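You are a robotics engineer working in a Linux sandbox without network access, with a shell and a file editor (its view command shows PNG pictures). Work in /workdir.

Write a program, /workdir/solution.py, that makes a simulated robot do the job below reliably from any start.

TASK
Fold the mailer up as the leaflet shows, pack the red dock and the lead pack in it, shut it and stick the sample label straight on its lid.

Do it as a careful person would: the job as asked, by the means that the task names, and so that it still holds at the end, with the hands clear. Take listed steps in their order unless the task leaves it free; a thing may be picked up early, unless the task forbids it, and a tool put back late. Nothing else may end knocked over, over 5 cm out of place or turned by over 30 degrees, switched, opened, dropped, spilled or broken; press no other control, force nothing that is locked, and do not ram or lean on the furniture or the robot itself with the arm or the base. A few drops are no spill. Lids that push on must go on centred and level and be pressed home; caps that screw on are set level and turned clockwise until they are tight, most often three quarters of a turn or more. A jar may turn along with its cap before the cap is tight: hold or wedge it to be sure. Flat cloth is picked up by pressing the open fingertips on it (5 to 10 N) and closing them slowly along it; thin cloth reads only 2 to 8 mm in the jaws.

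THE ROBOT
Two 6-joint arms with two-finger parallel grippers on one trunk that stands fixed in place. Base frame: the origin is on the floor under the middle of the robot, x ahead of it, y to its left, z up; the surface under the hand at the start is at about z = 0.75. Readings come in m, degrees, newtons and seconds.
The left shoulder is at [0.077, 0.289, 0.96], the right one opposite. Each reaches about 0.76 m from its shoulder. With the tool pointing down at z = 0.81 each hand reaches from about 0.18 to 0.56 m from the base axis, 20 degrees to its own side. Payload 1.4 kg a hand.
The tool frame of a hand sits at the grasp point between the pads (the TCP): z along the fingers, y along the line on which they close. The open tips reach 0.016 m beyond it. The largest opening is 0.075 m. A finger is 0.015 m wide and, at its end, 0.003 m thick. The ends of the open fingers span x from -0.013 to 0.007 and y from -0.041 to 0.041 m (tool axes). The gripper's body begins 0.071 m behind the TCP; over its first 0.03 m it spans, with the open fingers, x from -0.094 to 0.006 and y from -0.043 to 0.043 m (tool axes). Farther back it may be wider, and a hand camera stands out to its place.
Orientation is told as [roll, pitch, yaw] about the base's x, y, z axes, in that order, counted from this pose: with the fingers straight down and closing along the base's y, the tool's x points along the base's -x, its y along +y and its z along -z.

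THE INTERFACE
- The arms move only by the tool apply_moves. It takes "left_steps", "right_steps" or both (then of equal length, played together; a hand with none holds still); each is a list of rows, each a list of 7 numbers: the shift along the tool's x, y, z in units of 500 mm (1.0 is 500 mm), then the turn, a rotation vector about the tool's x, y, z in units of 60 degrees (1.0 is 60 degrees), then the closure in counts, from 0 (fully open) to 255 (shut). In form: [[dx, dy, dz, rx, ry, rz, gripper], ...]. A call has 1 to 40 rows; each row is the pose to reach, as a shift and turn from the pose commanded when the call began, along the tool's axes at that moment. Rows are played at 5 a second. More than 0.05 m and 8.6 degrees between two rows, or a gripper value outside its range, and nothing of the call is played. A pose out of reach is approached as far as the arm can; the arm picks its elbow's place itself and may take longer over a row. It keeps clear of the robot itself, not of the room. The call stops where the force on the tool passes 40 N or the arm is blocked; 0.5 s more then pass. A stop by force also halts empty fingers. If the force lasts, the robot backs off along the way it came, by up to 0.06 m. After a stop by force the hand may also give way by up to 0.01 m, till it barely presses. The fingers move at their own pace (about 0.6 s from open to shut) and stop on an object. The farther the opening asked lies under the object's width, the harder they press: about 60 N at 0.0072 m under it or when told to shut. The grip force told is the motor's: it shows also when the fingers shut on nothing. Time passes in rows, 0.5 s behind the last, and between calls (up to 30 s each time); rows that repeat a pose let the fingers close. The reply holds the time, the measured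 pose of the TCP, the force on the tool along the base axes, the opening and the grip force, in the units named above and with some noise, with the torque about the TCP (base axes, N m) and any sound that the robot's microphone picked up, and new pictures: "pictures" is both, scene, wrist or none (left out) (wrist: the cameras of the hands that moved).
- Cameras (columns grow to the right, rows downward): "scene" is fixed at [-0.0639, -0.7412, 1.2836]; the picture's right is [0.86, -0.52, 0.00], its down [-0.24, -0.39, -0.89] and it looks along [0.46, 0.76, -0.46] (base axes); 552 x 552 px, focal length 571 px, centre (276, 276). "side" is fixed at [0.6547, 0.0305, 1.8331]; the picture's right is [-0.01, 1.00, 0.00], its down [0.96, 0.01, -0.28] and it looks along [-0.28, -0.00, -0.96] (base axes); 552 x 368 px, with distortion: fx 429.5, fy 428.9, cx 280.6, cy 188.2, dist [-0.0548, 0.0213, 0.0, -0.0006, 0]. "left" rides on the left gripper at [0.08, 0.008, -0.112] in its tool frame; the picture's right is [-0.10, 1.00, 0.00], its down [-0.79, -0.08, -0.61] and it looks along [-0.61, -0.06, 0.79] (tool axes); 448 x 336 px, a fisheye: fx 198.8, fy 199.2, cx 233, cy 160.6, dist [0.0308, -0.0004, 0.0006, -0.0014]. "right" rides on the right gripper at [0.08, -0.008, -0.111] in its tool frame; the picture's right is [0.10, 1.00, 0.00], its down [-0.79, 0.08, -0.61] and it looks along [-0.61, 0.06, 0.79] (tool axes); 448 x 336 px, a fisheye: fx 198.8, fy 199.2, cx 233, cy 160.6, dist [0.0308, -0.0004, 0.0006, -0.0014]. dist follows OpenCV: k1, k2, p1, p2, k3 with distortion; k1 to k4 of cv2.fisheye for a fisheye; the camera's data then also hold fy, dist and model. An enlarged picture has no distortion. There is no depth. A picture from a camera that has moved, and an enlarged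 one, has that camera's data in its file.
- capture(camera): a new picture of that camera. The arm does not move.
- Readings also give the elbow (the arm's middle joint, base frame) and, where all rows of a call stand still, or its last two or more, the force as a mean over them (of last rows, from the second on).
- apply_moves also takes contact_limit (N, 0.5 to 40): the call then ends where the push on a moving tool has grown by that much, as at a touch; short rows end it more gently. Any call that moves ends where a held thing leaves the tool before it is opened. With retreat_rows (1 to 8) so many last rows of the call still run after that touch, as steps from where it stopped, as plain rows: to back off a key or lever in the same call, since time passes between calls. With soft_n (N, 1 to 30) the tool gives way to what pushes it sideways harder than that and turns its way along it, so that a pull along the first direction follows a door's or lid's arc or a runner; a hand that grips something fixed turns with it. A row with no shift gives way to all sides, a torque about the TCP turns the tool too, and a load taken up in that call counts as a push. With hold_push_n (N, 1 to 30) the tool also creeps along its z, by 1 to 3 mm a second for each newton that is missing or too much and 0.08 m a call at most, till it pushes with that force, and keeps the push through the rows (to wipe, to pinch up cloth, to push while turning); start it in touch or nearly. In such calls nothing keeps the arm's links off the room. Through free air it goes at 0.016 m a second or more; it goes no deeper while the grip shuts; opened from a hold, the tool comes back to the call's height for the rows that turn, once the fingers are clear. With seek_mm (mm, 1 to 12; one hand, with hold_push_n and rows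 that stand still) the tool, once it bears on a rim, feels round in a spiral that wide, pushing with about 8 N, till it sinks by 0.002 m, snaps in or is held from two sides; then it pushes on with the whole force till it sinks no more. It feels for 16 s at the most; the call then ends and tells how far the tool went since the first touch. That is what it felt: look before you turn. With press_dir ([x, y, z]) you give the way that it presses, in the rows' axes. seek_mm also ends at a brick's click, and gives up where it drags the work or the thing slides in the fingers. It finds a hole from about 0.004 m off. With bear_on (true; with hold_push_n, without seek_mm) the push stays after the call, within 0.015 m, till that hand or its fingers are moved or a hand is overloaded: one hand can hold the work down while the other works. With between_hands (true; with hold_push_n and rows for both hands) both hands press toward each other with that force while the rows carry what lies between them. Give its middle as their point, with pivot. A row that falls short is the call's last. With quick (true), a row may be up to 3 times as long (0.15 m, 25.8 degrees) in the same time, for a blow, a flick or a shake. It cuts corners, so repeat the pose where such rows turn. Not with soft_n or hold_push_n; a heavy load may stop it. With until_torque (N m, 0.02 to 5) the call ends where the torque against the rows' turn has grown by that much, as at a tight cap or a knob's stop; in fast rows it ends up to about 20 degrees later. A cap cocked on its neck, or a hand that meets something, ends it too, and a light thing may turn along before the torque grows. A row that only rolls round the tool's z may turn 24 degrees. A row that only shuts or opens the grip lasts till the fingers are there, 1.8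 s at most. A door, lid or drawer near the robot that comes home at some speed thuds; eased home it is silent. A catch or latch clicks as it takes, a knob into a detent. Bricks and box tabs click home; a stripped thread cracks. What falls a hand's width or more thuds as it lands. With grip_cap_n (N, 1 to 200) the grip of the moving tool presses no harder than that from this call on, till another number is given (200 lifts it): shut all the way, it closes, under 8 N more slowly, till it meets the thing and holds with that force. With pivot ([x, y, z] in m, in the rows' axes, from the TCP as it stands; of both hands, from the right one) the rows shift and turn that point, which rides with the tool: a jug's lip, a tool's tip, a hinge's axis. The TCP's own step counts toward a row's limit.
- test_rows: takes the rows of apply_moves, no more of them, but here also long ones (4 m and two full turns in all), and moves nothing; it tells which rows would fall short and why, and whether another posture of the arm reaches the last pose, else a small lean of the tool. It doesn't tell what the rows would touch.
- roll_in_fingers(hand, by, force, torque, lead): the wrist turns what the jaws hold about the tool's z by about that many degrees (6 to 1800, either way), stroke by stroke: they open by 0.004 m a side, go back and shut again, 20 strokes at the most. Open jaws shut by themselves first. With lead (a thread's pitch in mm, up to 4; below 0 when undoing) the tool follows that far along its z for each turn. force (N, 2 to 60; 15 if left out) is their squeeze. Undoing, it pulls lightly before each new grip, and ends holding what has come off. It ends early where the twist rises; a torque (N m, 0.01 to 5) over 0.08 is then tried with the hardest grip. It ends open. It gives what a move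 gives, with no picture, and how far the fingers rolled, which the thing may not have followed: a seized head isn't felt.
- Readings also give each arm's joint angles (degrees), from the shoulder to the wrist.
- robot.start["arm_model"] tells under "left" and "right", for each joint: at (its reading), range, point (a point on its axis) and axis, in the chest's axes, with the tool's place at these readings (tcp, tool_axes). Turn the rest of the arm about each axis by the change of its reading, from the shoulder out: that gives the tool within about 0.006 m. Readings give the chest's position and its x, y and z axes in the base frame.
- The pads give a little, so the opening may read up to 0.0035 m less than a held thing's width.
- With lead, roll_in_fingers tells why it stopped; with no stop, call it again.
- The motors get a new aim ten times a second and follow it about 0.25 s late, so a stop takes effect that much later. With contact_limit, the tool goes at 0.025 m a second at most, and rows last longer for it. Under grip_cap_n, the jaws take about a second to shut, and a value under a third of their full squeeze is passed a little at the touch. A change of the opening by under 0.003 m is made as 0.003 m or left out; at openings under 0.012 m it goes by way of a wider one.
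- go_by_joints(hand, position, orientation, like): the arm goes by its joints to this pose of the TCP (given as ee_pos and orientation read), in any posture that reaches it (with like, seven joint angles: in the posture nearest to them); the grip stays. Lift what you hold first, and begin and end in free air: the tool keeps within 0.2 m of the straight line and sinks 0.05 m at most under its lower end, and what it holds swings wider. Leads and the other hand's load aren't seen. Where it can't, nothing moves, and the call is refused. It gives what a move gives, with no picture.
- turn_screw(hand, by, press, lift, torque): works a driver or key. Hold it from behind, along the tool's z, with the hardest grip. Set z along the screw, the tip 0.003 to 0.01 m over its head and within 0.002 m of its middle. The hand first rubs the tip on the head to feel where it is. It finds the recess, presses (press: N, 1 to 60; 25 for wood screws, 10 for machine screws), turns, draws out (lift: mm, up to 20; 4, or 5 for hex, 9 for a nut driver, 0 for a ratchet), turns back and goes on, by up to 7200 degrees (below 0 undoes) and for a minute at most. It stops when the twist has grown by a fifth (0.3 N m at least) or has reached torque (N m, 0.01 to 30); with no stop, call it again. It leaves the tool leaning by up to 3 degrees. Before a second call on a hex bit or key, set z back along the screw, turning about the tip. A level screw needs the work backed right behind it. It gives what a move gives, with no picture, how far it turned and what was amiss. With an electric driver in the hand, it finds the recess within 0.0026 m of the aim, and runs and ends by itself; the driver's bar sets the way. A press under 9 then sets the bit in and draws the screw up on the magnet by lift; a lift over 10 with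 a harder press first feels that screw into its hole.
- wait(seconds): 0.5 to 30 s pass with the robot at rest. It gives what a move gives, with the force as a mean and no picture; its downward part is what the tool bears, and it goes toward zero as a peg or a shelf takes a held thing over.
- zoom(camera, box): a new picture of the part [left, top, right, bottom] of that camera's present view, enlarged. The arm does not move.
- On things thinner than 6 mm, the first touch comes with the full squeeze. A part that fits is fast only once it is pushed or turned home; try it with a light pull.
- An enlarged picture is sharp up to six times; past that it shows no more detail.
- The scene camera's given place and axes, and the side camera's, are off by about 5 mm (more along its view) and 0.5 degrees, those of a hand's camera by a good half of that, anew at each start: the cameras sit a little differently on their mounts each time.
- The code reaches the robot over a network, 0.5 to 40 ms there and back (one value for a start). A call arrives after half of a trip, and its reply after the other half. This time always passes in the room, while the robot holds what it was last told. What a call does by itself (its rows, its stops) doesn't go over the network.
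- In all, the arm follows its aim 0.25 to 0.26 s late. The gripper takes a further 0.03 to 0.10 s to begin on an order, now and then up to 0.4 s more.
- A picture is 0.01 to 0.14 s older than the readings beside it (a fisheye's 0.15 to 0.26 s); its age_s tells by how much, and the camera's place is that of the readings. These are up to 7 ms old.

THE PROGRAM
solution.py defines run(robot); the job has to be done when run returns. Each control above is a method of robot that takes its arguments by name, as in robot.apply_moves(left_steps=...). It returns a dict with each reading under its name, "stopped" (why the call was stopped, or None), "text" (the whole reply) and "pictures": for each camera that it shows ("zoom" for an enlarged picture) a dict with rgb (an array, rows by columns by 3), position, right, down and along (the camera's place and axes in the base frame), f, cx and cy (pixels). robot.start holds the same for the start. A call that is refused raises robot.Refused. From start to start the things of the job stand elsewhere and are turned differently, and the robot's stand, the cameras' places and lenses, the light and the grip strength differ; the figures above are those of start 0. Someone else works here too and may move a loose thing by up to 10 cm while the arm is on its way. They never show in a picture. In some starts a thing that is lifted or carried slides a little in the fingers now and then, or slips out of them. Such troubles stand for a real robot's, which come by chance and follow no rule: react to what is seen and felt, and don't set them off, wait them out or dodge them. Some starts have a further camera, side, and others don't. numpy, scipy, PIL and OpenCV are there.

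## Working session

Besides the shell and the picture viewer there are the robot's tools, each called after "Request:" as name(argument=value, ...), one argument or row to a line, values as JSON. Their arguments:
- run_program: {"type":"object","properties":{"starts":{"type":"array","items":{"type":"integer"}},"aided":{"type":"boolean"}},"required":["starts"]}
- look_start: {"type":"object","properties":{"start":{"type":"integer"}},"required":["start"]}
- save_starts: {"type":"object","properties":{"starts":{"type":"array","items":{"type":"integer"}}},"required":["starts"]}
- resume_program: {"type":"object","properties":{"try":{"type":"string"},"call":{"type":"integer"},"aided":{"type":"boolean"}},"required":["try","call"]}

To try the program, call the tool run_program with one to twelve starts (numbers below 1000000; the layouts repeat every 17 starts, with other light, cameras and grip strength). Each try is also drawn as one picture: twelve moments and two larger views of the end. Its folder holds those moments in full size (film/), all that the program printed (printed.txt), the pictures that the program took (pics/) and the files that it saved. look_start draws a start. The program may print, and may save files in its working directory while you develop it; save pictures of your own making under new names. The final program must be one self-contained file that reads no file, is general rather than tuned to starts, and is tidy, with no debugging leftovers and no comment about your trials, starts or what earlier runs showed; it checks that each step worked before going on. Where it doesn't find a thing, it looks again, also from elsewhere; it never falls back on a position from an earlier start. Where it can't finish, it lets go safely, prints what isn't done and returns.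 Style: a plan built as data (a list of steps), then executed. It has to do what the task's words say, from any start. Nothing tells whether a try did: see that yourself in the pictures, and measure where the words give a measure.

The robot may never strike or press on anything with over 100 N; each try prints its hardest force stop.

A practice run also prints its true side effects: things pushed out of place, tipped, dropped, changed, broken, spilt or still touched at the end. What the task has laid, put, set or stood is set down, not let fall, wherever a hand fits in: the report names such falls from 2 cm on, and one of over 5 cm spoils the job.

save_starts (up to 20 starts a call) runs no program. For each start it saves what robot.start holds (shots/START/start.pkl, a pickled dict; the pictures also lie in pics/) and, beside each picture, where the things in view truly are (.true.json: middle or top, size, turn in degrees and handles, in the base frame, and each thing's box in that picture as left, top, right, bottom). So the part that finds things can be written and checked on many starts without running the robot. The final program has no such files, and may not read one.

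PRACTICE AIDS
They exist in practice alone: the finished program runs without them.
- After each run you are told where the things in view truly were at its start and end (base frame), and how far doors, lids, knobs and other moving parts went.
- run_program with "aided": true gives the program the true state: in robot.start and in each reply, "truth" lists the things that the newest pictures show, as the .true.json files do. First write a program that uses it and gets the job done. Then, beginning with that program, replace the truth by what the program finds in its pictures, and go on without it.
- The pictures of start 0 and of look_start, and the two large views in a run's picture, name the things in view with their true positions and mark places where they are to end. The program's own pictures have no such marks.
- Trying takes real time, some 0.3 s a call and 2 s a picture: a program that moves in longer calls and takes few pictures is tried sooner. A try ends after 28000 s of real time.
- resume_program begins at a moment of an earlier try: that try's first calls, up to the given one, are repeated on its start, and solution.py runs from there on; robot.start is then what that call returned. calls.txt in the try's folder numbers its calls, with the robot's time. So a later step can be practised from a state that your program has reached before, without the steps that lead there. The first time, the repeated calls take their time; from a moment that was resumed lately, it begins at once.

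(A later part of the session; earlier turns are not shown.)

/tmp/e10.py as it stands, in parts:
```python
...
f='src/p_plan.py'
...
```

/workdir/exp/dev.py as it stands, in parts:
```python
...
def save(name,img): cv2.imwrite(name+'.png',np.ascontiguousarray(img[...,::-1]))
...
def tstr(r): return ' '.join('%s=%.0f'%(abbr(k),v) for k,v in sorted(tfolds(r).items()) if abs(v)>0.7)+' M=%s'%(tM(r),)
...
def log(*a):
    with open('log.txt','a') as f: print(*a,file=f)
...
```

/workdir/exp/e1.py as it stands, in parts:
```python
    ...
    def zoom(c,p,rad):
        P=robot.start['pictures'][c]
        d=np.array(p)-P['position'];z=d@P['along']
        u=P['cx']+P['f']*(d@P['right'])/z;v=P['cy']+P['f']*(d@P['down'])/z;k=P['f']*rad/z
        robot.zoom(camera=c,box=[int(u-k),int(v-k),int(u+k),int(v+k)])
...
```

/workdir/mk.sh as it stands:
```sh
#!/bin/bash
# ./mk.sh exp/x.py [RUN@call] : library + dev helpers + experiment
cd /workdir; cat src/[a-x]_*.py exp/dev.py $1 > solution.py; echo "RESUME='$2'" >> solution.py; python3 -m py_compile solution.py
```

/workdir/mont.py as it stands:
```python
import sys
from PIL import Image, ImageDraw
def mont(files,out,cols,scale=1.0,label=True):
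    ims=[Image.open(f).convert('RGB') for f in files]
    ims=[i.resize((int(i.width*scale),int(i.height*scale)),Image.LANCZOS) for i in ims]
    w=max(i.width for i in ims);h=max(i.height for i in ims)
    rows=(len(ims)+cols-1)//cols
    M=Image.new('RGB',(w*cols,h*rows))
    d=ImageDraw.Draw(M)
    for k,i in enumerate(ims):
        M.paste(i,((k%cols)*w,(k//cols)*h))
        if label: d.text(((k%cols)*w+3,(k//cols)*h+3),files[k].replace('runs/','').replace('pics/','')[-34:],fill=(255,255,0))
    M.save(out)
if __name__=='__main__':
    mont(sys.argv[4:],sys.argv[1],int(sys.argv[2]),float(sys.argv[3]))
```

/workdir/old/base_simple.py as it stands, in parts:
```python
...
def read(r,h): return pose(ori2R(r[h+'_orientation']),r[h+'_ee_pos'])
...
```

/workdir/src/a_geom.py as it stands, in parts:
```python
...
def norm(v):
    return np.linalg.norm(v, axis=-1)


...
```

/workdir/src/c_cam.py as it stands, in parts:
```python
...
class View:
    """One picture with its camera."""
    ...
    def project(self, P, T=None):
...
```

```bash
cd /workdir && sed -n '316,323p;378,384p' runs/089_start80/log.txt | tr -s ' ' | sed 's# 9./9./.. *# #' | cut -c1-110; cat > ears.py <<'EOF'
import sys,glob,re
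for d in sorted(sum((glob.glob('runs/%s*'%p) for p in sys.argv[1:]),[])):
    try: parts=open(d+'/log.txt').read().split('## ')
    except: continue
    for i,p in enumerate(parts):
        if p.startswith('roll in') and (k:=re.findall(r'\] (-?\d+/-?\d+/-?\d+) \[(?:26|50|72|86),',p)) and len(k)==4:
            S=p.split()[3][0].upper();prev=[l for l in parts[i-1].splitlines() if l.startswith('==')][-1]
            g=lambda n:(re.findall(r' %s=(-?\d+)'%n,prev)+['0'])[0]
            if int(g('I'+S))+int(g('T'+S))<50: print(S,min(int(g('FE'+S)),int(g('BE'+S))),'F',g('FE'+S),'B',g('BE'+S),d[5:].replace('start',''),*k[1:3])
EOF
python3 ears.py 081 083 089 | sort -k1,1 -k2,2n | awk '{printf "%s | ", $0} NR%3==0{print ""}'; rm -f v/a.png; ls runs/089_start80/pics | grep zoom.png | tr '\n' ' '
```

```text
 plan right 0 0.22 [0. 0. 0.] 0.19 [-1.5 1. ]
 near 0.29 [-9.2 -5.8 2.4] [ 0.1 -0. 0.6]
 4 @556 [-1. -0. 1.] [0. 0.] 6/8/121 [4, 12, 59] 91/89/41/1 w 0 0
 5 @557 [-4. -4. -4.] [-0.2 0.3] 0/1/84 [26, 12, 59] 91/89/41/1 w 0 0
 6 @558 [ 1. -2. 0.] [-0.8 -0.2] 0/1/84 [50, 12, 59] 91/89/41/1 w 30 30
 7 @559 [0. 5. 2.] [-1.2 -0. ] 0/1/84 [72, 12, 59] 91/89/41/1 w 64 64
 8 @560 [4. 2. 4.] [-0. -0.2] 0/1/84 [86, 12, 59] 91/89/41/1 w 64 64
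 9 @561 [ 1. -8. -2.] [0.4] 0/1/84 [90, 12, 61] 91/89/41/1 w 58 58
 plan right 0 0.17 [0. 0. 0.] 0.19 [-1.5 0.9]
 near 0.76 [ 2.7 -0.1 1.5] [ 0.7 -0.8 -0.1]
 4 @651 [-0. -4. -3.] [0. 0.] 2/2/80 [4, 12, 62] 90/89/41/1 w 0 0
 5 @652 [-1. -1. 0.] [-0.6 -0.4] 0/1/67 [26, 12, 62] 90/89/41/1 w 0 0
 6 @653 [4. 3. 3.] [-0.8 -0.3] 0/1/66 [50, 12, 62] 90/89/41/1 w 30 30
 7 @654 [-1. 3. 0.] [-0.5 0.1] 0/1/66 [72, 12, 62] 90/89/41/1 w 64 64
 8 @655 [4. 2. 3.] [ 0.4 -0.2] 0/1/66 [86, 12, 62] 90/89/41/1 w 64 64
L 83 F 89 B 83 083_61 58/8/31 81/6/28 | L 83 F 89 B 83 089_78 54/11/37 78/10/35 | L 83 F 90 B 83 089_80 54/9/41 75/8/41 | 
L 84 F 89 B 84 083_74 54/9/38 79/8/36 | L 85 F 87 B 85 081_48 54/9/40 73/8/41 | L 85 F 88 B 85 081_46 56/9/34 78/9/33 | 
L 86 F 86 B 87 089_86 56/10/34 76/10/36 | L 86 F 88 B 86 081_51 53/9/40 73/9/42 | L 86 F 90 B 86 081_52 53/9/43 72/8/43 | 
L 86 F 90 B 86 089_77 54/10/37 79/8/34 | L 86 F 91 B 86 089_82 52/9/40 76/8/37 | L 86 F 93 B 86 083_64 56/9/34 80/7/29 | 
L 87 F 87 B 89 083_69 57/7/35 77/7/36 | L 87 F 88 B 87 081_55 53/9/36 77/8/34 | L 87 F 88 B 87 083_59 58/7/31 78/7/31 | 
L 87 F 88 B 87 089_75 58/10/30 79/10/30 | L 87 F 89 B 87 083_58 59/7/28 82/7/28 | L 87 F 89 B 87 089_81 48/10/50 66/11/54 | 
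L 87 F 89 B 87 089_89 57/11/30 80/10/30 | L 87 F 90 B 87 083_73 53/9/38 76/8/38 | L 87 F 91 B 87 081_56 57/9/32 80/7/30 | 
L 88 F 88 B 89 089_79 49/12/43 73/11/42 | L 88 F 90 B 88 083_60 55/9/35 80/7/32 | L 88 F 90 B 88 083_62 50/10/42 70/11/44 | 
L 89 F 89 B 89 081_47 53/8/39 74/9/42 | L 89 F 89 B 89 081_54 60/7/29 82/7/29 | L 89 F 89 B 91 083_68 52/12/41 72/12/44 | 
L 89 F 89 B 91 089_87 56/8/34 80/7/33 | L 89 F 89 B 92 083_71 50/8/48 70/9/50 | L 89 F 89 B 96 081_57 60/11/22 82/11/21 | 
L 89 F 90 B 89 081_53 54/10/41 75/9/41 | L 90 F 90 B 90 089_85 57/8/34 79/8/33 | L 92 F 92 B 93 089_83 54/9/42 74/9/43 | 
R 78 F 78 B 89 081_52 50/13/41 70/13/42 | R 79 F 79 B 87 089_80 12/11/72 6/11/94 | R 81 F 81 B 82 083_69 42/11/58 66/10/54 | 
R 85 F 85 B 90 083_73 47/9/49 67/10/53 | R 86 F 86 B 89 089_87 54/10/36 78/8/32 | R 86 F 86 B 93 081_48 50/11/42 72/11/41 | 
R 87 F 87 B 89 081_53 49/12/42 72/12/41 | R 87 F 87 B 92 081_54 55/9/36 78/8/34 | R 87 F 87 B 92 089_77 54/10/39 78/9/36 | 
R 87 F 90 B 87 081_47 48/10/46 71/9/45 | R 88 F 88 B 88 083_59 54/8/39 77/8/37 | R 88 F 88 B 89 089_81 52/9/40 74/8/39 | 
R 88 F 88 B 90 089_79 51/8/43 72/8/45 | R 88 F 88 B 91 081_55 52/9/40 77/8/38 | R 88 F 88 B 91 089_75 50/12/45 69/12/48 | 
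R 88 F 88 B 93 083_71 57/9/33 81/7/30 | R 88 F 89 B 88 083_60 59/7/28 81/7/28 | R 88 F 91 B 88 081_46 51/10/42 74/9/41 | 
R 89 F 89 B 90 089_78 57/9/32 80/9/31 | R 89 F 89 B 92 083_58 51/9/46 68/10/51 | R 89 F 89 B 93 089_83 52/9/43 72/10/46 | 
R 89 F 89 B 93 089_85 50/9/48 68/9/52 | R 89 F 89 B 95 083_68 52/12/43 69/14/48 | R 90 F 90 B 90 083_62 56/9/35 76/8/35 | 
R 90 F 91 B 90 083_64 49/9/43 70/9/45 | R 91 F 91 B 92 089_86 51/9/43 72/9/44 | R 91 F 91 B 94 089_82 57/9/42 78/9/43 | 
R 91 F 93 B 91 089_89 48/11/45 71/11/45 | R 92 F 92 B 93 083_61 50/8/44 73/9/45 | 009_zoom.png 025_zoom.png 071_zoom.png 095_zoom.png 116_zoom.png 130_zoom.png 161_zoom.png 182_zoom.png 206_zoom.png 228_zoom.png 250_zoom.png 270_zoom.png 290_zoom.png 308_zoom.png 323_zoom.png 333_zoom.png 344_zoom.png 351_zoom.png 353_zoom.png 358_zoom.png 375_zoom.png 377_zoom.png 379_zoom.png 381_zoom.png 383_zoom.png 386_zoom.png 388_zoom.png 390_zoom.png 392_zoom.png 394_zoom.png 396_zoom.png 398_zoom.png 400_zoom.png 402_zoom.png 404_zoom.png 410_zoom.png 418_zoom.png 434_zoom.png 447_zoom.png 493_zoom.png 509_zoom.png 527_zoom.png 539_zoom.png 585_zoom.png 596_zoom.png 632_zoom.png 665_zoom.png 680_zoom.png 696_zoom.png 730_zoom.png 745_zoom.png 760_zoom.png 793_zoom.png 808_zoom.png 823_zoom.png 858_zoom.png 874_zoom.png 
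```

```bash
cd /workdir && P=runs/089_start80/pics; ls $P | grep png | awk -F_ '$1>538 && $1<700' | tr '\n' ' '; python3 mont.py v/a.png 3 0.75 $P/539_zoom.png $P/585_zoom.png $P/665_zoom.png $(ls $P/*_right.png | awk -F'[/_]' '$5>540 && $5<560' | tail -1) $P/584_right.png  $(ls $P/*_right.png | awk -F'[/_]' '$5>633 && $5<655' | tail -1)
```

```text
539_zoom.png 542_left.png 543_right.png 544_scene.png 545_side.png 547_left.png 548_right.png 549_scene.png 550_side.png 552_right.png 583_left.png 584_right.png 585_zoom.png 587_left.png 594_left.png 595_right.png 596_zoom.png 600_right.png 630_left.png 631_right.png 632_zoom.png 635_right.png 663_left.png 664_right.png 665_zoom.png 668_right.png 678_left.png 679_right.png 680_zoom.png 683_right.png 694_left.png 695_right.png 696_zoom.png 699_right.png 
```

View /workdir/v/a.png

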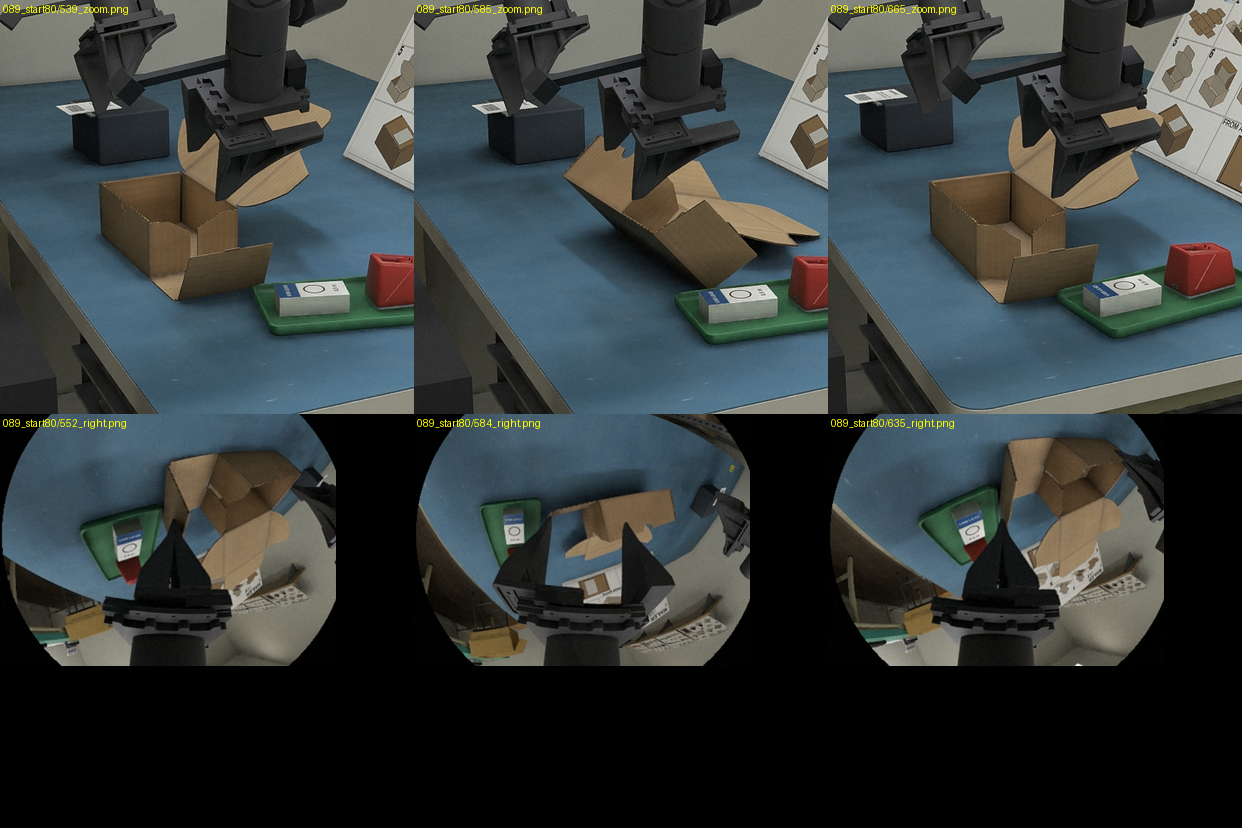

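```bash
cd /workdir && cat > exp/peek.py <<'EOF'
def main(robot):
    r=robot.start;log(tstr(r),r['left_ee_pos'],r['left_contact_force'],r['left_gripper_width'],r['right_ee_pos'],r['right_contact_force'])
    for c in ('left','right'):
        r=robot.capture(camera=c);save('p_'+c,r['pictures'][c]['rgb']);log(tstr(r))
    for c in ('scene','side'):
        with contextlib.suppress(robot.Refused):
            r=robot.capture(camera=c);V=View(r['pictures'][c]);p=np.array([t['centre'] for t in r['truth'] if t['name'].startswith('mailer')]).mean(0)+[0,0,0.03];u,v=V.project(p);k=V.f[0]*0.13/norm(p-V.T[:3,3]);a=V.size[0]/V.size[1]
            r=robot.zoom(camera=c,box=[int(u-k*a),int(v-k),int(u+k*a),int(v+k)]);save('p_'+c,r['pictures']['zoom']['rgb']);log(tstr(r))
EOF
./mk.sh exp/peek.py
```

```text
(no output)
```

Request:
resume_program(
  try="088_start83",
  call=354,
  aided=true,
)

```text
start 83: the program ran to its end; ended at 631 s after 3 calls; force stops 1, the hardest at 40 N; side effects: sample box is still touched; sample box left side is still touched; sample box left inner is still touched; picture: runs/090_start83/film.png
truly, at the start (base frame, m): mailer middle [0.344, 0.068, 0.751], turned -74.0 degrees; red dock middle [0.565, -0.26, 0.778], turned 112.0 degrees; mailer inside top [0.347, 0.069, 0.752], turned -74.0 degrees; lead pack middle [0.477, -0.291, 0.764], turned 106.0 degrees; sample label middle [0.384, 0.352, 0.825], turned -101.0 degrees; mailer right front ear middle [0.293, -0.051, 0.751], turned to -0.0 degrees (shut 90.0, open 0.0); mailer left outer wall middle [0.312, 0.177, 0.751], turned to -0.0 degrees (shut 90.0, open 0.0); mailer left wall top middle [0.303, 0.21, 0.751], turned to -0.0 degrees (shut 90.0, open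 0.0); mailer left front ear middle [0.238, 0.143, 0.751], turned to -0.0 degrees (shut 90.0, open 0.0); mailer left inner wall middle [0.294, 0.242, 0.751], turned to -0.0 degrees (shut 90.0, open 0.0); mailer right outer wall middle [0.375, -0.04, 0.751], turned to -0.0 degrees (shut 90.0, open 0.0); mailer right wall top middle [0.384, -0.073, 0.751], turned to -0.0 degrees (shut 90.0, open 0.0); mailer front wall middle [0.264, 0.045, 0.751], turned to 0.0 degrees (shut 90.0, open 0.0); mailer right inner wall middle [0.393, -0.106, 0.751], turned to -0.0 degrees (shut 90.0, open 0.0); mailer left back ear middle [0.394, 0.187, 0.751], turned to 0.0 degrees (shut 90.0, open 0.0); mailer back wall middle [0.423, 0.091, 0.751], turned to -0.0 degrees (shut 90.0, open 0.0)
truly, at the end (base frame, m): mailer middle [0.386, -0.054, 0.751], turned -103.0 degrees; red dock middle [0.565, -0.26, 0.778], turned 112.0 degrees; mailer inside top [0.389, -0.055, 0.752], turned -103.0 degrees; lead pack middle [0.477, -0.291, 0.764], turned 106.0 degrees; sample label middle [0.384, 0.352, 0.825], turned -101.0 degrees; mailer left wall top middle [0.401, 0.014, 0.817], turned to 4.6 degrees (shut 90.0, open 0.0); mailer left inner wall middle [0.395, -0.011, 0.801], turned to 110.6 degrees (shut 90.0, open 0.0); mailer left outer wall middle [0.402, 0.02, 0.783], turned to 99.4 degrees (shut 90.0, open 0.0); mailer left front ear middle [0.361, 0.02, 0.785], turned to 123.1 degrees (shut 90.0, open 0.0); mailer right front ear middle [0.332, -0.122, 0.786], turned to 89.8 degrees (shut 90.0, open 0.0); mailer left back ear middle [0.44, 0.002, 0.785], turned to 121.7 degrees (shut 90.0, open 0.0); mailer right back ear middle [0.405, -0.138, 0.786], turned to 91.1 degrees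 (shut 90.0, open 0.0); mailer front wall middle [0.328, -0.04, 0.781], turned to 74.9 degrees (shut 90.0, open 0.0); mailer right outer wall middle [0.36, -0.164, 0.751], turned to 0.4 degrees (shut 90.0, open 0.0); mailer back wall middle [0.444, -0.067, 0.782], turned to 74.0 degrees (shut 90.0, open 0.0); mailer right wall top middle [0.352, -0.197, 0.751], turned to -0.2 degrees (shut 90.0, open 0.0)
truly, parts that move: mailer right front ear turns from 90 (shut) to 0 (open) degrees: -0 at the start, -6.7 to 151.5 on the way, 89.8 at the end; mailer left outer wall turns from 90 (shut) to 0 (open) degrees: -0 at the start, -0 to 99.8 on the way, 99.4 at the end; mailer left wall top turns from 90 (shut) to 0 (open) degrees: -0 at the start, -1.6 to 20.5 on the way, 4.6 at the end; mailer left front ear turns from 90 (shut) to 0 (open) degrees: -0 at the start, -6.7 to 154.5 on the way, 123.1 at the end; mailer left inner wall turns from 90 (shut) to 0 (open) degrees: -0 at the start, -0 to 111 on the way, 110.6 at the end; mailer right outer wall turns from 90 (shut) to 0 (open) degrees: -0 at the start, -0 to 0.5 on the way, 0.4 at the end; mailer right wall top turns from 90 (shut) to 0 (open) degrees: -0 at the start, -0.3 to -0 on the way, -0.2 at the end; mailer front wall turns from 90 (shut) to 0 (open) degrees: 0 at the start, 0 to 141.3 on the way, 74.9 at the end
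```

Request:
resume_program(
  try="088_start83",
  call=375,
  aided=true,
)

```text
start 83: the program ran to its end; ended at 660 s after 3 calls; force stops 1, the hardest at 40 N; side effects: sample box is still touched; sample box left side is still touched; sample box left inner is still touched; picture: runs/091_start83/film.png
truly, at the start (base frame, m): mailer middle [0.344, 0.068, 0.751], turned -74.0 degrees; red dock middle [0.565, -0.26, 0.778], turned 112.0 degrees; mailer inside top [0.347, 0.069, 0.752], turned -74.0 degrees; lead pack middle [0.477, -0.291, 0.764], turned 106.0 degrees; sample label middle [0.384, 0.352, 0.825], turned -101.0 degrees; mailer right front ear middle [0.293, -0.051, 0.751], turned to -0.0 degrees (shut 90.0, open 0.0); mailer left outer wall middle [0.312, 0.177, 0.751], turned to -0.0 degrees (shut 90.0, open 0.0); mailer left wall top middle [0.303, 0.21, 0.751], turned to -0.0 degrees (shut 90.0, open 0.0); mailer left front ear middle [0.238, 0.143, 0.751], turned to -0.0 degrees (shut 90.0, open 0.0); mailer left inner wall middle [0.294, 0.242, 0.751], turned to -0.0 degrees (shut 90.0, open 0.0); mailer right outer wall middle [0.375, -0.04, 0.751], turned to -0.0 degrees (shut 90.0, open 0.0); mailer right wall top middle [0.384, -0.073, 0.751], turned to -0.0 degrees (shut 90.0, open 0.0); mailer front wall middle [0.264, 0.045, 0.751], turned to 0.0 degrees (shut 90.0, open 0.0); mailer right inner wall middle [0.393, -0.106, 0.751], turned to -0.0 degrees (shut 90.0, open 0.0); mailer left back ear middle [0.394, 0.187, 0.751], turned to 0.0 degrees (shut 90.0, open 0.0); mailer back wall middle [0.423, 0.091, 0.751], turned to -0.0 degrees (shut 90.0, open 0.0)
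truly, at the end (base frame, m): mailer middle [0.412, -0.048, 0.751], turned -116.0 degrees; red dock middle [0.565, -0.26, 0.778], turned 112.0 degrees; mailer inside top [0.416, -0.05, 0.752], turned -116.0 degrees; lead pack middle [0.477, -0.291, 0.764], turned 106.0 degrees; sample label middle [0.384, 0.352, 0.825], turned -101.0 degrees; mailer left wall top middle [0.443, 0.014, 0.816], turned to 1.0 degrees (shut 90.0, open 0.0); mailer left inner wall middle [0.431, -0.01, 0.801], turned to 112.9 degrees (shut 90.0, open 0.0); mailer left outer wall middle [0.445, 0.019, 0.783], turned to 100.4 degrees (shut 90.0, open 0.0); mailer left front ear middle [0.404, 0.03, 0.785], turned to 122.6 degrees (shut 90.0, open 0.0); mailer right front ear middle [0.343, -0.102, 0.786], turned to 89.7 degrees (shut 90.0, open 0.0); mailer left back ear middle [0.48, -0.007, 0.786], turned to 120.7 degrees (shut 90.0, open 0.0); mailer right back ear middle [0.413, -0.135, 0.787], turned to 91.0 degrees (shut 90.0, open 0.0); mailer right outer wall middle [0.362, -0.149, 0.751], turned to 0.3 degrees (shut 90.0, open 0.0); mailer front wall middle [0.358, -0.021, 0.781], turned to 73.1 degrees (shut 90.0, open 0.0); mailer back wall middle [0.467, -0.075, 0.781], turned to 71.7 degrees (shut 90.0, open 0.0); mailer right wall top middle [0.347, -0.18, 0.751], turned to 0.0 degrees (shut 90.0, open 0.0)
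truly, parts that move: mailer right front ear turns from 90 (shut) to 0 (open) degrees: -0 at the start, -0 to 89.8 on the way, 89.7 at the end; mailer left outer wall turns from 90 (shut) to 0 (open) degrees: -0 at the start, -0 to 101 on the way, 100.4 at the end; mailer left wall top turns from 90 (shut) to 0 (open) degrees: -0 at the start, -0 to 15.3 on the way, 1 at the end; mailer left front ear turns from 90 (shut) to 0 (open) degrees: -0 at the start, -0 to 126.4 on the way, 122.6 at the end; mailer left inner wall turns from 90 (shut) to 0 (open) degrees: -0 at the start, -0 to 112.9 on the way, 112.9 at the end; mailer right outer wall turns from 90 (shut) to 0 (open) degrees: -0 at the start, -0 to 0.5 on the way, 0.3 at the end; mailer right wall top turns from 90 (shut) to 0 (open) degrees: -0 at the start, -0.2 to -0 on the way, 0 at the end; mailer front wall turns from 90 (shut) to 0 (open) degrees: 0 at the start, 0 to 75.3 on the way, 73.1 at the end
```

```bash
cd /workdir; cat runs/09[01]*/log.txt | cut -c1-250; rm -f v/a.png; python3 mont.py v/a.png 4 0.7 runs/09[01]*/p_*.png
```

```text
back=74 BEL=122 BER=91 front=75 FEL=123 FER=90 IL=111 OL=100 TL=4 M=([0.386, -0.054, 0.751], -13.0, 0) [0.3898, -0.0045, 0.8134] [-9.8, 12.4, 28.8] 0.0372 [0.3711, -0.0929, 0.7666] [-0.4, -2.3, 18.0]
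back=74 BEL=122 BER=91 front=75 FEL=123 FER=90 IL=111 OL=100 TL=4 M=([0.386, -0.054, 0.751], -13.0, 0)
back=74 BEL=122 BER=91 front=75 FEL=123 FER=90 IL=111 OL=100 TL=4 M=([0.386, -0.054, 0.751], -13.0, 0)
Traceback (most recent call last):
  File "solution.py", line 2793, in run
    try: main(robot)
  File "solution.py", line 2813, in main
    r=robot.capture(camera=c);V=View(r['pictures'][c]);p=np.array([t['centre'] for t in r['truth'] if t['name'].startswith('mailer')]).mean(0)+[0,0,0.03];u,v=V.project(p);k=V.f[0]*0.13/norm(p-V.T[:3,3]);a=V.size[0]/V.size[1]
KeyError: 'centre'

back=72 BEL=121 BER=91 front=73 FEL=123 FER=90 IL=113 OL=100 TL=1 M=([0.412, -0.048, 0.751], -26.0, 0) [0.4333, -0.0021, 0.8157] [-8.6, 11.6, 25.9] 0.0334 [0.3863, -0.0887, 0.7663] [-0.5, -2.6, 18.3]
back=72 BEL=121 BER=91 front=73 FEL=123 FER=90 IL=113 OL=100 TL=1 M=([0.412, -0.048, 0.751], -26.0, 0)
back=72 BEL=121 BER=91 front=73 FEL=123 FER=90 IL=113 OL=100 TL=1 M=([0.412, -0.048, 0.751], -26.0, 0)
Traceback (most recent call last):
  File "solution.py", line 2793, in run
    try: main(robot)
  File "solution.py", line 2813, in main
    r=robot.capture(camera=c);V=View(r['pictures'][c]);p=np.array([t['centre'] for t in r['truth'] if t['name'].startswith('mailer')]).mean(0)+[0,0,0.03];u,v=V.project(p);k=V.f[0]*0.13/norm(p-V.T[:3,3]);a=V.size[0]/V.size[1]
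KeyError: 'centre'
```

```bash
cd /workdir && cat > st.py <<'EOF'
import sys,glob,re
for d in sorted(sum((glob.glob('runs/%s*'%p) for p in sys.argv[1:]),[])):
    try: parts=open(d+'/log.txt').read().split('## ')
    except: continue
    o=[]
    def g(p,n):
        l=[l for l in p.splitlines() if l.startswith('==')]
        return (re.findall(r' %s=(\S+)'%n,l[-1])+['0'])[0] if l else '?'
    for i,p in enumerate(parts):
        if p.startswith('straighten'): e=p.split()[2];o.append('%s %s>%s>%s'%(e[0],g(parts[i-1],e),(re.findall(r'\] (\d+)\S* \[',p)+['-'])[-2 if '@' in p.split('==')[0] else -1],g(p,e)))
        if p.startswith('roll in the left') and (k:=re.findall(r'\] (\d+)/\S+ \[90, 12, (?:79|125)\] (\d+/\d+)',p)): o.append('roll %s/%s %s'%(g(parts[i-1],'front'),g(parts[i-1],'back'),' '.join(a+':'+b for a,b in k)))
    print(d[5:].replace('start',''),*o,sep='  ')
EOF
python3 st.py 083 089; sed -n '/^def pressing/,/^def handles/p' src/i_fold.py; sed -n '/^def perform_alone/,/^def [a-z]/p' src/i_fold.py
```

```text
083_58  f 78>92>89(92?)  b 66>84>82  roll 90/81 90:90/80 90:90/80
083_59  f 75>90>86(90?)  b 68>86>82(86?)  roll 84/81 93:84/79 91:84/79
083_60  f 76>92>88(92?)  b 70>80>81  roll 86/80 92:86/79 90:86/79
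083_61  f 77>92>88(92?)  b 69>84>80(84?)  roll 89/80 90:88/78 90:88/78  roll 91/83 90:90/82 90:88/82
083_62  f 78>91>88(91?)  b 65>84>79(84?)  roll 87/78 91:87/77 90:87/77
083_64  f 76>91>89  b 64>84>80(84?)  roll 88/79 90:88/78 90:88/78
083_66
083_68  f 76>92>87(92?)  b 65>85>80(85?)  roll 87/80(85?) 91:87/79 90:87/79
083_69  f 75>92>87(92?)  b 65>84>82  roll 87/82 90:87/81 90:87/81
083_71  f 77>92>88(92?)  b 64>83>80(83?)  roll 88/79 91:87/78 90:87/78
083_73  f 77>92>88(92?)  b 66>81>79  roll 88/80 90:88/78 90:88/78
083_74  f 77>92>88(92?)  b 69>88>82(88?)  roll 85/80 92:85/79 91:85/79
089_75  f 75>92>86(92?)  b 68>92>82(92?)  roll 85/82 91:86/80 91:86/80
089_77  f 76>92>87(92?)  b 69>90>83(90?)  roll 84/82 92:84/80 92:83/80  roll 91/85 90:88/84 90:87/83
089_78  f 75>92>85(92?)  b 69>92>82(92?)  roll 85/81 92:85/78 90:85/78
089_79  f 74>92>85(92?)  b 69>85>80(85?)  roll 83/78 92:83/78 92:82/77
089_80  f 76>92>86(92?)  b 69>87>82(87?)  roll 87/82 91:86/80 90:86/80
089_81  f 77>92>88(92?)  b 73>90>83(90?)  roll 87/83(90?) 90:87/82 90:87/82
089_82  f 76>92>87(92?)  b 67>90>82(90?)  roll 87/82(90?) 90:87/80 90:87/80
089_83  f 78>92>85(92?)  b 72>89>82(89?)  roll 85/81 92:85/80 91:84/80
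089_85  f 76>92>86(92?)  b 71>91>80(91?)  roll 85/79 92:85/78 90:85/78
089_86  f 82>92>91  b 66>88>80(88?)  roll 91/80(88?) 90:91/79 90:91/79
089_87  f 75>92>89(92?)  b 68>84>80(84?)  roll 89/80(84?) 90:88/79 90:88/79
089_89  f 75>92>88(92?)  b 68>87>83(87?)  roll 88/83(87?) 91:87/82 90:87/82
def pressing(arm, room, panel, spot, peak, force, axes, slide=(), reach=0.07, freedom=1.0, lead=15, beside=()):
    """The shut fingers, turned like axes(angle), push a standing panel at spot(angle) round its crease, to the peak angle and back."""
    rest = room.folds[panel]
    after = {panel: max(rest, 0.58 * peak)}

    def at(angle, **more):
        return key(axes=axes(angle), share=np.clip((angle - rest) / (peak - rest), 0, 1), **on_face(room, panel, spot(angle), {panel: angle}), **more)
    work = []
    for angle in np.linspace(rest, peak, int((peak - rest) / 22) + 2)[1:]:
        way = panel_pose(room, panel, {panel: angle})[:3, 2]
        work.append(at(angle, folds={panel: angle}, push=force * np.interp(angle - rest, [0, 20, 100], [0, 0.5, 1]) * way, ways=way))
    clear = after[panel] - 22
    parts = ([at(rest - lead, back=0.07), at(rest - lead, back=0.035, step=0.014), at(rest - lead, step=0.01)], [], work,
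             [at(a, folds={panel: max(a, after[panel])}, step=0.01) for a in np.linspace(peak, clear, 4)[1:]]
             + [at(clear, folds=after, back=0.06, step=0.014)])
    return Stroke(arm, room.M, parts, (freedom * ANY_WAY, 0.5 * ANY_WAY), (panel, *beside), slide, reach)


def overfold_front(rig, peak=147):
    room = rig.room
    strokes = [pressing(arm, room, 'front', lambda _: mm(-101, arm.s * 38, 0), peak, 3.6, lambda _: at_ease(arm, room.M, mm(-60, 0, 0), 0.6), [mm(0, 8, 0)])
               for arm in rig.arms.values()]
    perform(rig, strokes, holding(rig, (32, 0), (4, 28), 14), dwell=15)


def fold_ear(rig, end, side, peak=152):
    """The ear is pushed low down and with the very tips, which leaves its wall standing."""
    room, s, arm, ear = rig.room, SIDE[side], rig.arms[side], end + ' ear ' + side
    strokes = []

    def spot(angle):
        raised = 31 * np.sin(np.radians(angle)) * np.cos(np.radians(room.folds['back']))
        return mm(max(74 - raised, 65) if end == 'back' else -66, s * np.interp(angle, [-20, 20], [118, 112]), 0)
    for swing in (-1, 0, 1):
        def axes(angle):
            fingers, toward = unit([0.2, -s * np.interp(angle, [20, 110], [0.9 if end == 'back' else 0.4, 0.3]), -1]), panel_pose(room, ear, {ear: angle})[:3, 2]
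            fingers += max(0, np.interp(angle, [0, 60], [0.1, 0.42]) - fingers @ toward) * toward
            return pointing(fingers, rot(EZ, swing * np.interp(angle, [30, 140], [20, 70])) @ -EX)
        strokes.append(pressing(arm, room, ear, spot, peak, 0.45, axes, reach=0.025, freedom=0.5, lead=11))
    perform(rig, strokes, holding(rig, (0, 30), (5, 15), 14), dwell=8)


def righting(arm, room, end):
    """Pressing an ear down on the floor stands its wall upright."""
    ear, spot, strokes = end + ' ear ' + arm.hand, mm(112 if end == 'back' else -112, arm.s * 95, 0.8), []
    for camera in (EY, -EY):
        def at(angle, **more):
            axes = pointing(at_ease(arm, room.M, spot * [0.3, 0.8, 0], 0.25)[:, 2], camera)
            return key(apply(panel_pose(room, ear, {end: angle}), spot), axes, half=NO_PUSH, folds={end: angle}, **more)
        parts = ([at(room.folds[end], back=0.045), at(room.folds[end], back=0.01)], [], [at(92, push=-4.5 * EZ, step=0.003)],
                 [at(85), at(85, back=0.045)])
        strokes.append(Stroke(arm, room.M, parts, ([12 * EX, 8 * EY, 20 * EZ], ()), (ear,)))
    return strokes


def right_wall(rig, end):
    perform_alone(rig, [stroke for arm in rig.arms.values() for stroke in righting(arm, rig.room, end)])


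def tip_back(rig):
    """The fingers lie across the front wall's top edge and bring it down."""
    room, strokes = rig.room, []
    tilts = blend(room.folds['floor'], np.eye(4), [0, 0.3, 0.6, 0.9])
    for arm in rig.arms.values():
        for camera in (EX, -EX):
            def at(D, height, **more):
                edge = apply(panel_pose(room, 'front', {'floor': D}), mm(-LID_X, 45 * arm.s, 0))
                return key(edge + height * EZ, pointing([0.6, -0.55 * arm.s, -0.55], camera), back=-0.022, half=NO_PUSH, folds={'floor': D}, **more)
            parts = [at(tilts[0], 0.06), at(tilts[0], 0.035)], [], [at(D, 0.01) for D in tilts], [at(np.eye(4), 0.07)]
            strokes.append(Stroke(arm, room.M, parts, (np.diag([7, 7, 12]), ()), NAMES, reach=0.07))
    try:
        play_alone(rig, best_of(strokes, room))
    finally:
        del room.folds['floor']


def from_above(room, panel, spot, camera, lean, folds=None):
    """The part of a key that puts a standing panel between the pads, leaning in its plane."""
    T = panel_pose(room, panel, folds)
    along = unit(np.cross(EZ, T[:3, 2]))
    along *= np.sign(along @ camera)
    return dict(point=apply(T, spot), axes=pointing(along * (along @ lean) - unit(EZ - T[2, 2] * T[:3, 2]), along), half=NO_PUSH, folds=folds)


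def handles(rig):
def perform_alone(rig, strokes, dwell=0):
    stroke = best_of(strokes, rig.room)
    if not make_room(rig, strokes, stroke.tight):
        play_alone(rig, stroke, dwell)
        rig.room.carried = 0


def scooping(arm, room, panel, edge, inward, moments, slide=()):
```

```bash
cd /workdir && sed -n '/^def scooping/,/^def on_face/p' src/i_fold.py; cat src/e_room.py | sed -n '1,200p' | head -95
```

```text
def scooping(arm, room, panel, edge, inward, moments, slide=()):
    """One pad meets a panel's edge and carries it up, with the other finger over the card.

    A moment gives the folds, how far the edge has climbed the pad, and the push along the card and across it."""
    along, foot, strokes = np.cross(EZ, inward), edge * [1, 1, 0], []
    start = apply(panel_pose(room, panel), foot)
    gained = np.clip(start[2], 0, 0.01)
    start, down = start - gained * EZ, (-2.0 if start[2] < 0.012 else 0.0) * EZ
    for s in (1, -1):
        axes = pointing(np.tan(np.radians(3.3)) * inward - EZ, s * along)
        pad, before, work = dict(axes=axes, opening=SCOOP_GAP, finger=-np.sign(axes[:, 1] @ inward), half=PAD), start - 0.008 * inward, []
        for folds, climb, push, lift in moments:
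            T = panel_pose(room, panel, folds)
            point, share = apply(T, foot) - max(climb / 1000, gained) * EZ, np.clip(2 * T[:3, 2] @ inward - 0.8, 0, 1)
            work.append(key(point, push=T[:3, :3] @ (push * inward + lift * EZ), folds=folds, share=share, ways=T[:3, 2],
                            step=np.interp(point[2], [0.016, 0.04], [0.002, 0.008]), **pad))
        after = dict(pad, point=apply(panel_pose(room, panel, sprung(folds)), foot) - 0.012 * inward, share=share, folds=sprung(folds))
        parts = ([key(before, back=0.045, **pad), key(before + 0.008 * EZ, step=0.012, **pad)],
                 [key(before, push=down, step=0.002, feel=[EZ] * bool(down.any()), **pad)]
                 + [key(start, push=min(push, moments[0][2]) * inward + down, step=0.003, **pad) for push in (3.5, 3.5, 4.5, 5.5)]
                 + [key(start, push=moments[0][2] * inward + down, feel=[EX, EY], **pad)],
                 work, [key(back=-0.004, **after), key(back=0.03, step=0.014, **after)])
        strokes.append(Stroke(arm, room.M, parts, ([15 * inward], [20 * inward, 12 * along, 8 * EZ]), ('bench', panel), slide, 0.04))
        strokes[-1].price[0], strokes[-1].kind = 0.03 + 0.3 * (gained < 0.003), (panel, *edge, s * (panel != 'front'))
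    return strokes


def arc(creases, rest, peak, lift):
    """The moments of a scoop about creases that bend together. A flat panel is only kinked: friction alone carries its edge."""
    if rest < 2.8:
        return [(dict.fromkeys(creases, a), 0, max(3.0 + 0.085 * lift * a, 6), lift * a / 20) for a in (6, 13, 20, 27)]
    angles = [a for a in (14, 25, 40, 56, 72, 90) if rest + 4 < a < peak - 6] + [peak]
    return [(dict.fromkeys(creases, a), np.interp(a, [45, 90], [0, 10]), np.interp(a, [25, 60], [1.2 + lift, 0]),
             lift * min(1, (a - rest) / 26)) for a in angles]


def kinked_wings(rig):
    """The arms on whose side the wing has a kink, else both."""
    return [arm for arm in rig.arms.values() if rig.room.folds['wing ' + arm.hand] > 2.8] or list(rig.arms.values())


def scoop_wing(rig, arms, peak=70):
    room = rig.room
    strokes = [stroke for arm in arms for wing in ['wing ' + arm.hand] for stroke in
               scooping(arm, room, wing, mm(174, arm.s * 128.1, 0), -arm.s * EY, arc([wing], room.folds[wing], peak, 1.7), [mm(3, 0, 0)])]
    perform(rig, strokes, holding(rig, (155, 15)))


def raise_front(rig, peak=90):
    """Where the front edge is out of reach, a wing is lifted first, as a handle to move the blank by."""
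    room = rig.room
    moments = arc(['front'], room.folds['front'], peak, 2.8)
    strokes = [stroke for arm in rig.arms.values()
               for stroke in scooping(arm, room, 'front', mm(-LID_X, arm.s * 36, 0), EX, moments, [mm(0, 8, 0)])]
    try:
        perform(rig, strokes, holding(rig, (12, 0)))
    except NoRoom:
        scoop_wing(rig, kinked_wings(rig))


def lift_wing(rig):
    """Lifts the wing on the side that has more room for raising the back wall."""
    room, choices = rig.room, []
    if room.wing_arm and not room.carried:
        return scoop_wing(rig, [rig.arms[room.wing_arm]])
    for arm in kinked_wings(rig):
        later = copy.copy(room)
        later.folds = {**room.folds, 'wing ' + arm.hand: 36}
        strokes = back_strokes(arm, later)
        M, lowest, staying = best_place(later, strokes, best_of(strokes, later).tight)
        better = lowest + 2 + 3 * room.carried < staying and room.carried < 2
        choices.append((lowest + 2 if better else staying, better, M, arm))
    _, better, M, arm = min(choices, key=lambda choice: choice[0])
    if better:
        carry(rig, M)
    else:
        room.wing_arm = arm.hand
        scoop_wing(rig, [arm])


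def kink_side(rig, side):
    room, s, creases = rig.room, SIDE[side], ['top ' + side, 'inner ' + side]
    moments = [(dict(zip(creases, folds)), 0, push, lift) for folds, push, lift in [((6, 6), 5.6, 0.6), ((13, 13), 5.6, 1.1), ((15, 24), 6.2, 1.4), ((14, 40), 5.5, 1.2)]]
    strokes = [stroke for x in (-24, 24) for stroke in
               scooping(rig.arms[side], room, creases[1], mm(x, s * 211.6, 0), -s * EY, moments, [mm(3, 0, 0)])]
    perform(rig, strokes, holding(rig, (0, 15), (5, 20)))


def pinching(arm, room, panel, point, inward, moments, turn, ending=None, first=None, opening=0.024):
    """The pads take a panel by its faces, from its edge, and lead it through the moments (folds, push, way).

    They meet it as if it had the first folds, and lead it on through the folds of the ending before they let go."""
    if ending is None:
        rest = sprung(moments[-1][0], 0.58)
        ending = [{name: (a + rest[name]) / 2 for name, a in moments[-1][0].items()}, rest]
    strokes, after, fingers = [], {panel: room.folds[panel], **ending[-1]}, rot(EZ, turn) @ inward
    for s in (1, -1):
        def at(state, **more):
            return key(point, pointing(fingers, s * np.cross(EZ, fingers)), half=NO_PUSH, toward=inward, moved=panel_pose(room, panel, state), **more)
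        parts = ([at(first, opening=opening, back=back) for back in (0.06, 0.0)],
                 [at(first, folds=first, feel=feel) for feel in ((), (), (), np.eye(3))],
                 [at(folds, folds=folds, push=push * way, ways=way) for folds, push, way in moments],
                 [at(folds, folds=folds) for folds in ending] + [at(after, folds=after, opening=0.024, back=back, step=0.01) for back in (0.0, 0.0, 0.06)])
        strokes.append(Stroke(arm, room.M, parts, ([12 * EZ], ()), (panel,), (), 0.06))
    return strokes


def back_strokes(arm, room, peak=151, lid=-97):
    angles = [a for a in (8, 25, 50, 75, 98, 120, 138) if room.folds['back'] + 4 < a < peak - 6] + [peak]
    moments = [({'back': a, 'lid': min(room.folds['lid'], np.interp(a, [20, peak], [0, lid]))}, np.interp(a, [0, 45], [0, 4.5]), rot(-EY, a) @ EZ)
               for a in angles]
    return pinching(arm, room, 'wing ' + arm.hand, mm(170, arm.s * 102, 0.8), -arm.s * EY, moments, 25 * arm.s)


def raise_back(rig):
    """A lifted wing is the handle that leads the lid, and with it the back wall."""
    arm = max(rig.arms.values(), key=lambda arm: rig.room.folds['wing ' + arm.hand])
    perform(rig, back_strokes(arm, rig.room), holding(rig, (-28, 20), (4, 20)), dwell=16)


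def on_face(room, panel, spot, folds):
# ---------------------------------------------------------------- room for the arms
def slab(outline, low, high):
    """The bounding planes of a convex outline that is thick from low to high."""
    corners = cv2.convexHull(np.float32(outline)[:, :2] * 1000)
    corners = cv2.approxPolyDP(corners, 1.5, True)[:, 0] / 1000
    sides = np.insert(ConvexHull(corners).equations, 2, 0, 1)
    return np.r_[np.resize(sides, (8, 4)), [[0, 0, 1, -high], [0, 0, -1, low]]]


def block(T, length, width, low, high):
    return slab(np.array([[1, 1], [1, -1], [-1, -1], [-1, 1]]) * [length / 2, width / 2], low, high) @ inv(T)


PANEL_SLABS = np.array([slab(outline, 0, CARD) for _, _, _, outline in PANELS.values()])
BODY = {'trunk': block(shift(0.055 * EX), 0.2, 0.81, 0.0, 0.925),
        **{hand + ' shoulder': block(shift([0.06, 0.3 * s, 0]), 0.11, 0.1, 0.9, 1.03) for hand, s in SIDE.items()}}
BENCH_CORNER, BENCH_CELL = np.array([0.0, -0.8, TABLE_Z]), 0.008
WANTED = np.clip(0.15 * FROM_TIP, 0.002, 0.015)


def slab_distances(slabs, points):
    d = np.float32(slabs.swapaxes(0, 1).reshape(-1, 4)) @ np.float32(np.insert(points.reshape(-1, 3), 3, 1, 1).T)
    d = d.reshape(10, len(slabs), *points.shape[:-1])
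    side, face = d[:8].max(0), d[8:].max(0)
    return np.hypot(np.maximum(side, 0), np.maximum(face, 0)) + np.minimum(np.maximum(side, face), 0)


class Room:
    """The mailer as it was last seen, and what else stands on the bench."""

    def __init__(self):
        self.M, self.folds, self.worked, self.tried = None, {}, {}, Counter()
        self.places, self.things, self.bench, self.unseen = {}, {}, None, BODY['trunk']
        self.clicked, self.packed, self.carried, self.wing_arm = set(), set(), 0, None
        self.placed, self.label, self.pressed = set(), None, False

    def free_bench(self, points):
        return map_coordinates(self.bench, np.moveaxis((points - BENCH_CORNER) / BENCH_CELL, -1, 0)[:2], order=1, mode='nearest')

    def crowding(self, balls, folds=None, touching=(), reach=0.03, moves=None):
        """For each arm in a batch: 0 with room to spare, 1 where it touches something, more where it cuts into it.

        The last bit of the fingers may touch what is named in touching. moves shifts the mailer, for each arm anew."""
        names, slabs, near = ['bench', 'unseen', *BODY, *self.things], [], balls[:, :-4]
        d = [near[None, ..., 2] - TABLE_Z - CARD, slab_distances(np.array([self.unseen, *BODY.values(), *self.things.values()]), near)]
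        if self.M is not None:
            for k, (name, T) in enumerate(panel_poses(self.M, {**self.folds, **(folds or {})}).items()):
                if T[2, 2] < 0.999 or abs(T[2, 3] - TABLE_Z) > 0.002:
                    names.append(name)
                    slabs.append(PANEL_SLABS[k] @ inv(T))
        if slabs:
            d.append(slab_distances(np.array(slabs), near if moves is None else apply(inv(moves), near)))
        d = np.concatenate(d) - RADII[:-4]
        for k, name in enumerate(names):
            if name in touching:
                d[k][:, FROM_TIP[:-4] < (0.015 if name == 'bench' else reach)] = 1
        return np.maximum(1 - d.min(0) / WANTED[:-4], 0).max(1)


class Sweep:
    """The space that an arm takes up, as a grid of distances."""
    CELL, FAR = 0.008, 0.075

    def __init__(self, balls):
        balls = np.c_[balls.reshape(-1, 3), np.resize(RADII, balls.size // 3)]
        balls = balls[np.unique(np.round(balls / [0.004, 0.004, 0.004, 0.001]), axis=0, return_index=True)[1]]
        self.corner = balls[:, :3].min(0) - 0.135
        self.grid = np.full(np.ceil((balls[:, :3].max(0) + 0.135 - self.corner) / self.CELL).astype(int), self.FAR, np.float32)
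        for *centre, radius in balls:
            at, n = (centre - self.corner) / self.CELL, (radius + self.FAR) / self.CELL
            window = tuple(slice(int(c - n) + 1, int(c + n) + 1) for c in at)
            x, y, z = (np.float32((np.arange(w.start, w.stop) - c) * self.CELL) ** 2 for w, c in zip(window, at))
            np.minimum(self.grid[window], np.sqrt(x[:, None, None] + y[:, None] + z) - np.float32(radius), out=self.grid[window])

    def crowding(self, balls):
        d = map_coordinates(self.grid, np.moveaxis((balls - self.corner) / self.CELL, -1, 0), order=1, cval=self.FAR)
        return np.maximum(1 - ((d - RADII).min(-1) - 0.006) / 0.02, 0)


def near_trunk(balls):
    """0 for a hand that is well clear of the trunk, 1 where the robot would refuse the command."""
    hand = slice(len(RADII) - sum(map(len, LINKS.values())))
    return np.maximum(1.6 - (slab_distances(BODY['trunk'][None], balls[:, hand])[0] - RADII[hand]).min(1) / 0.018, 0)


def strain(q):
    """0 for joints well inside their range, 1 at a stop."""
    return np.maximum(1 - joint_margin(q) / 12, 0)
```

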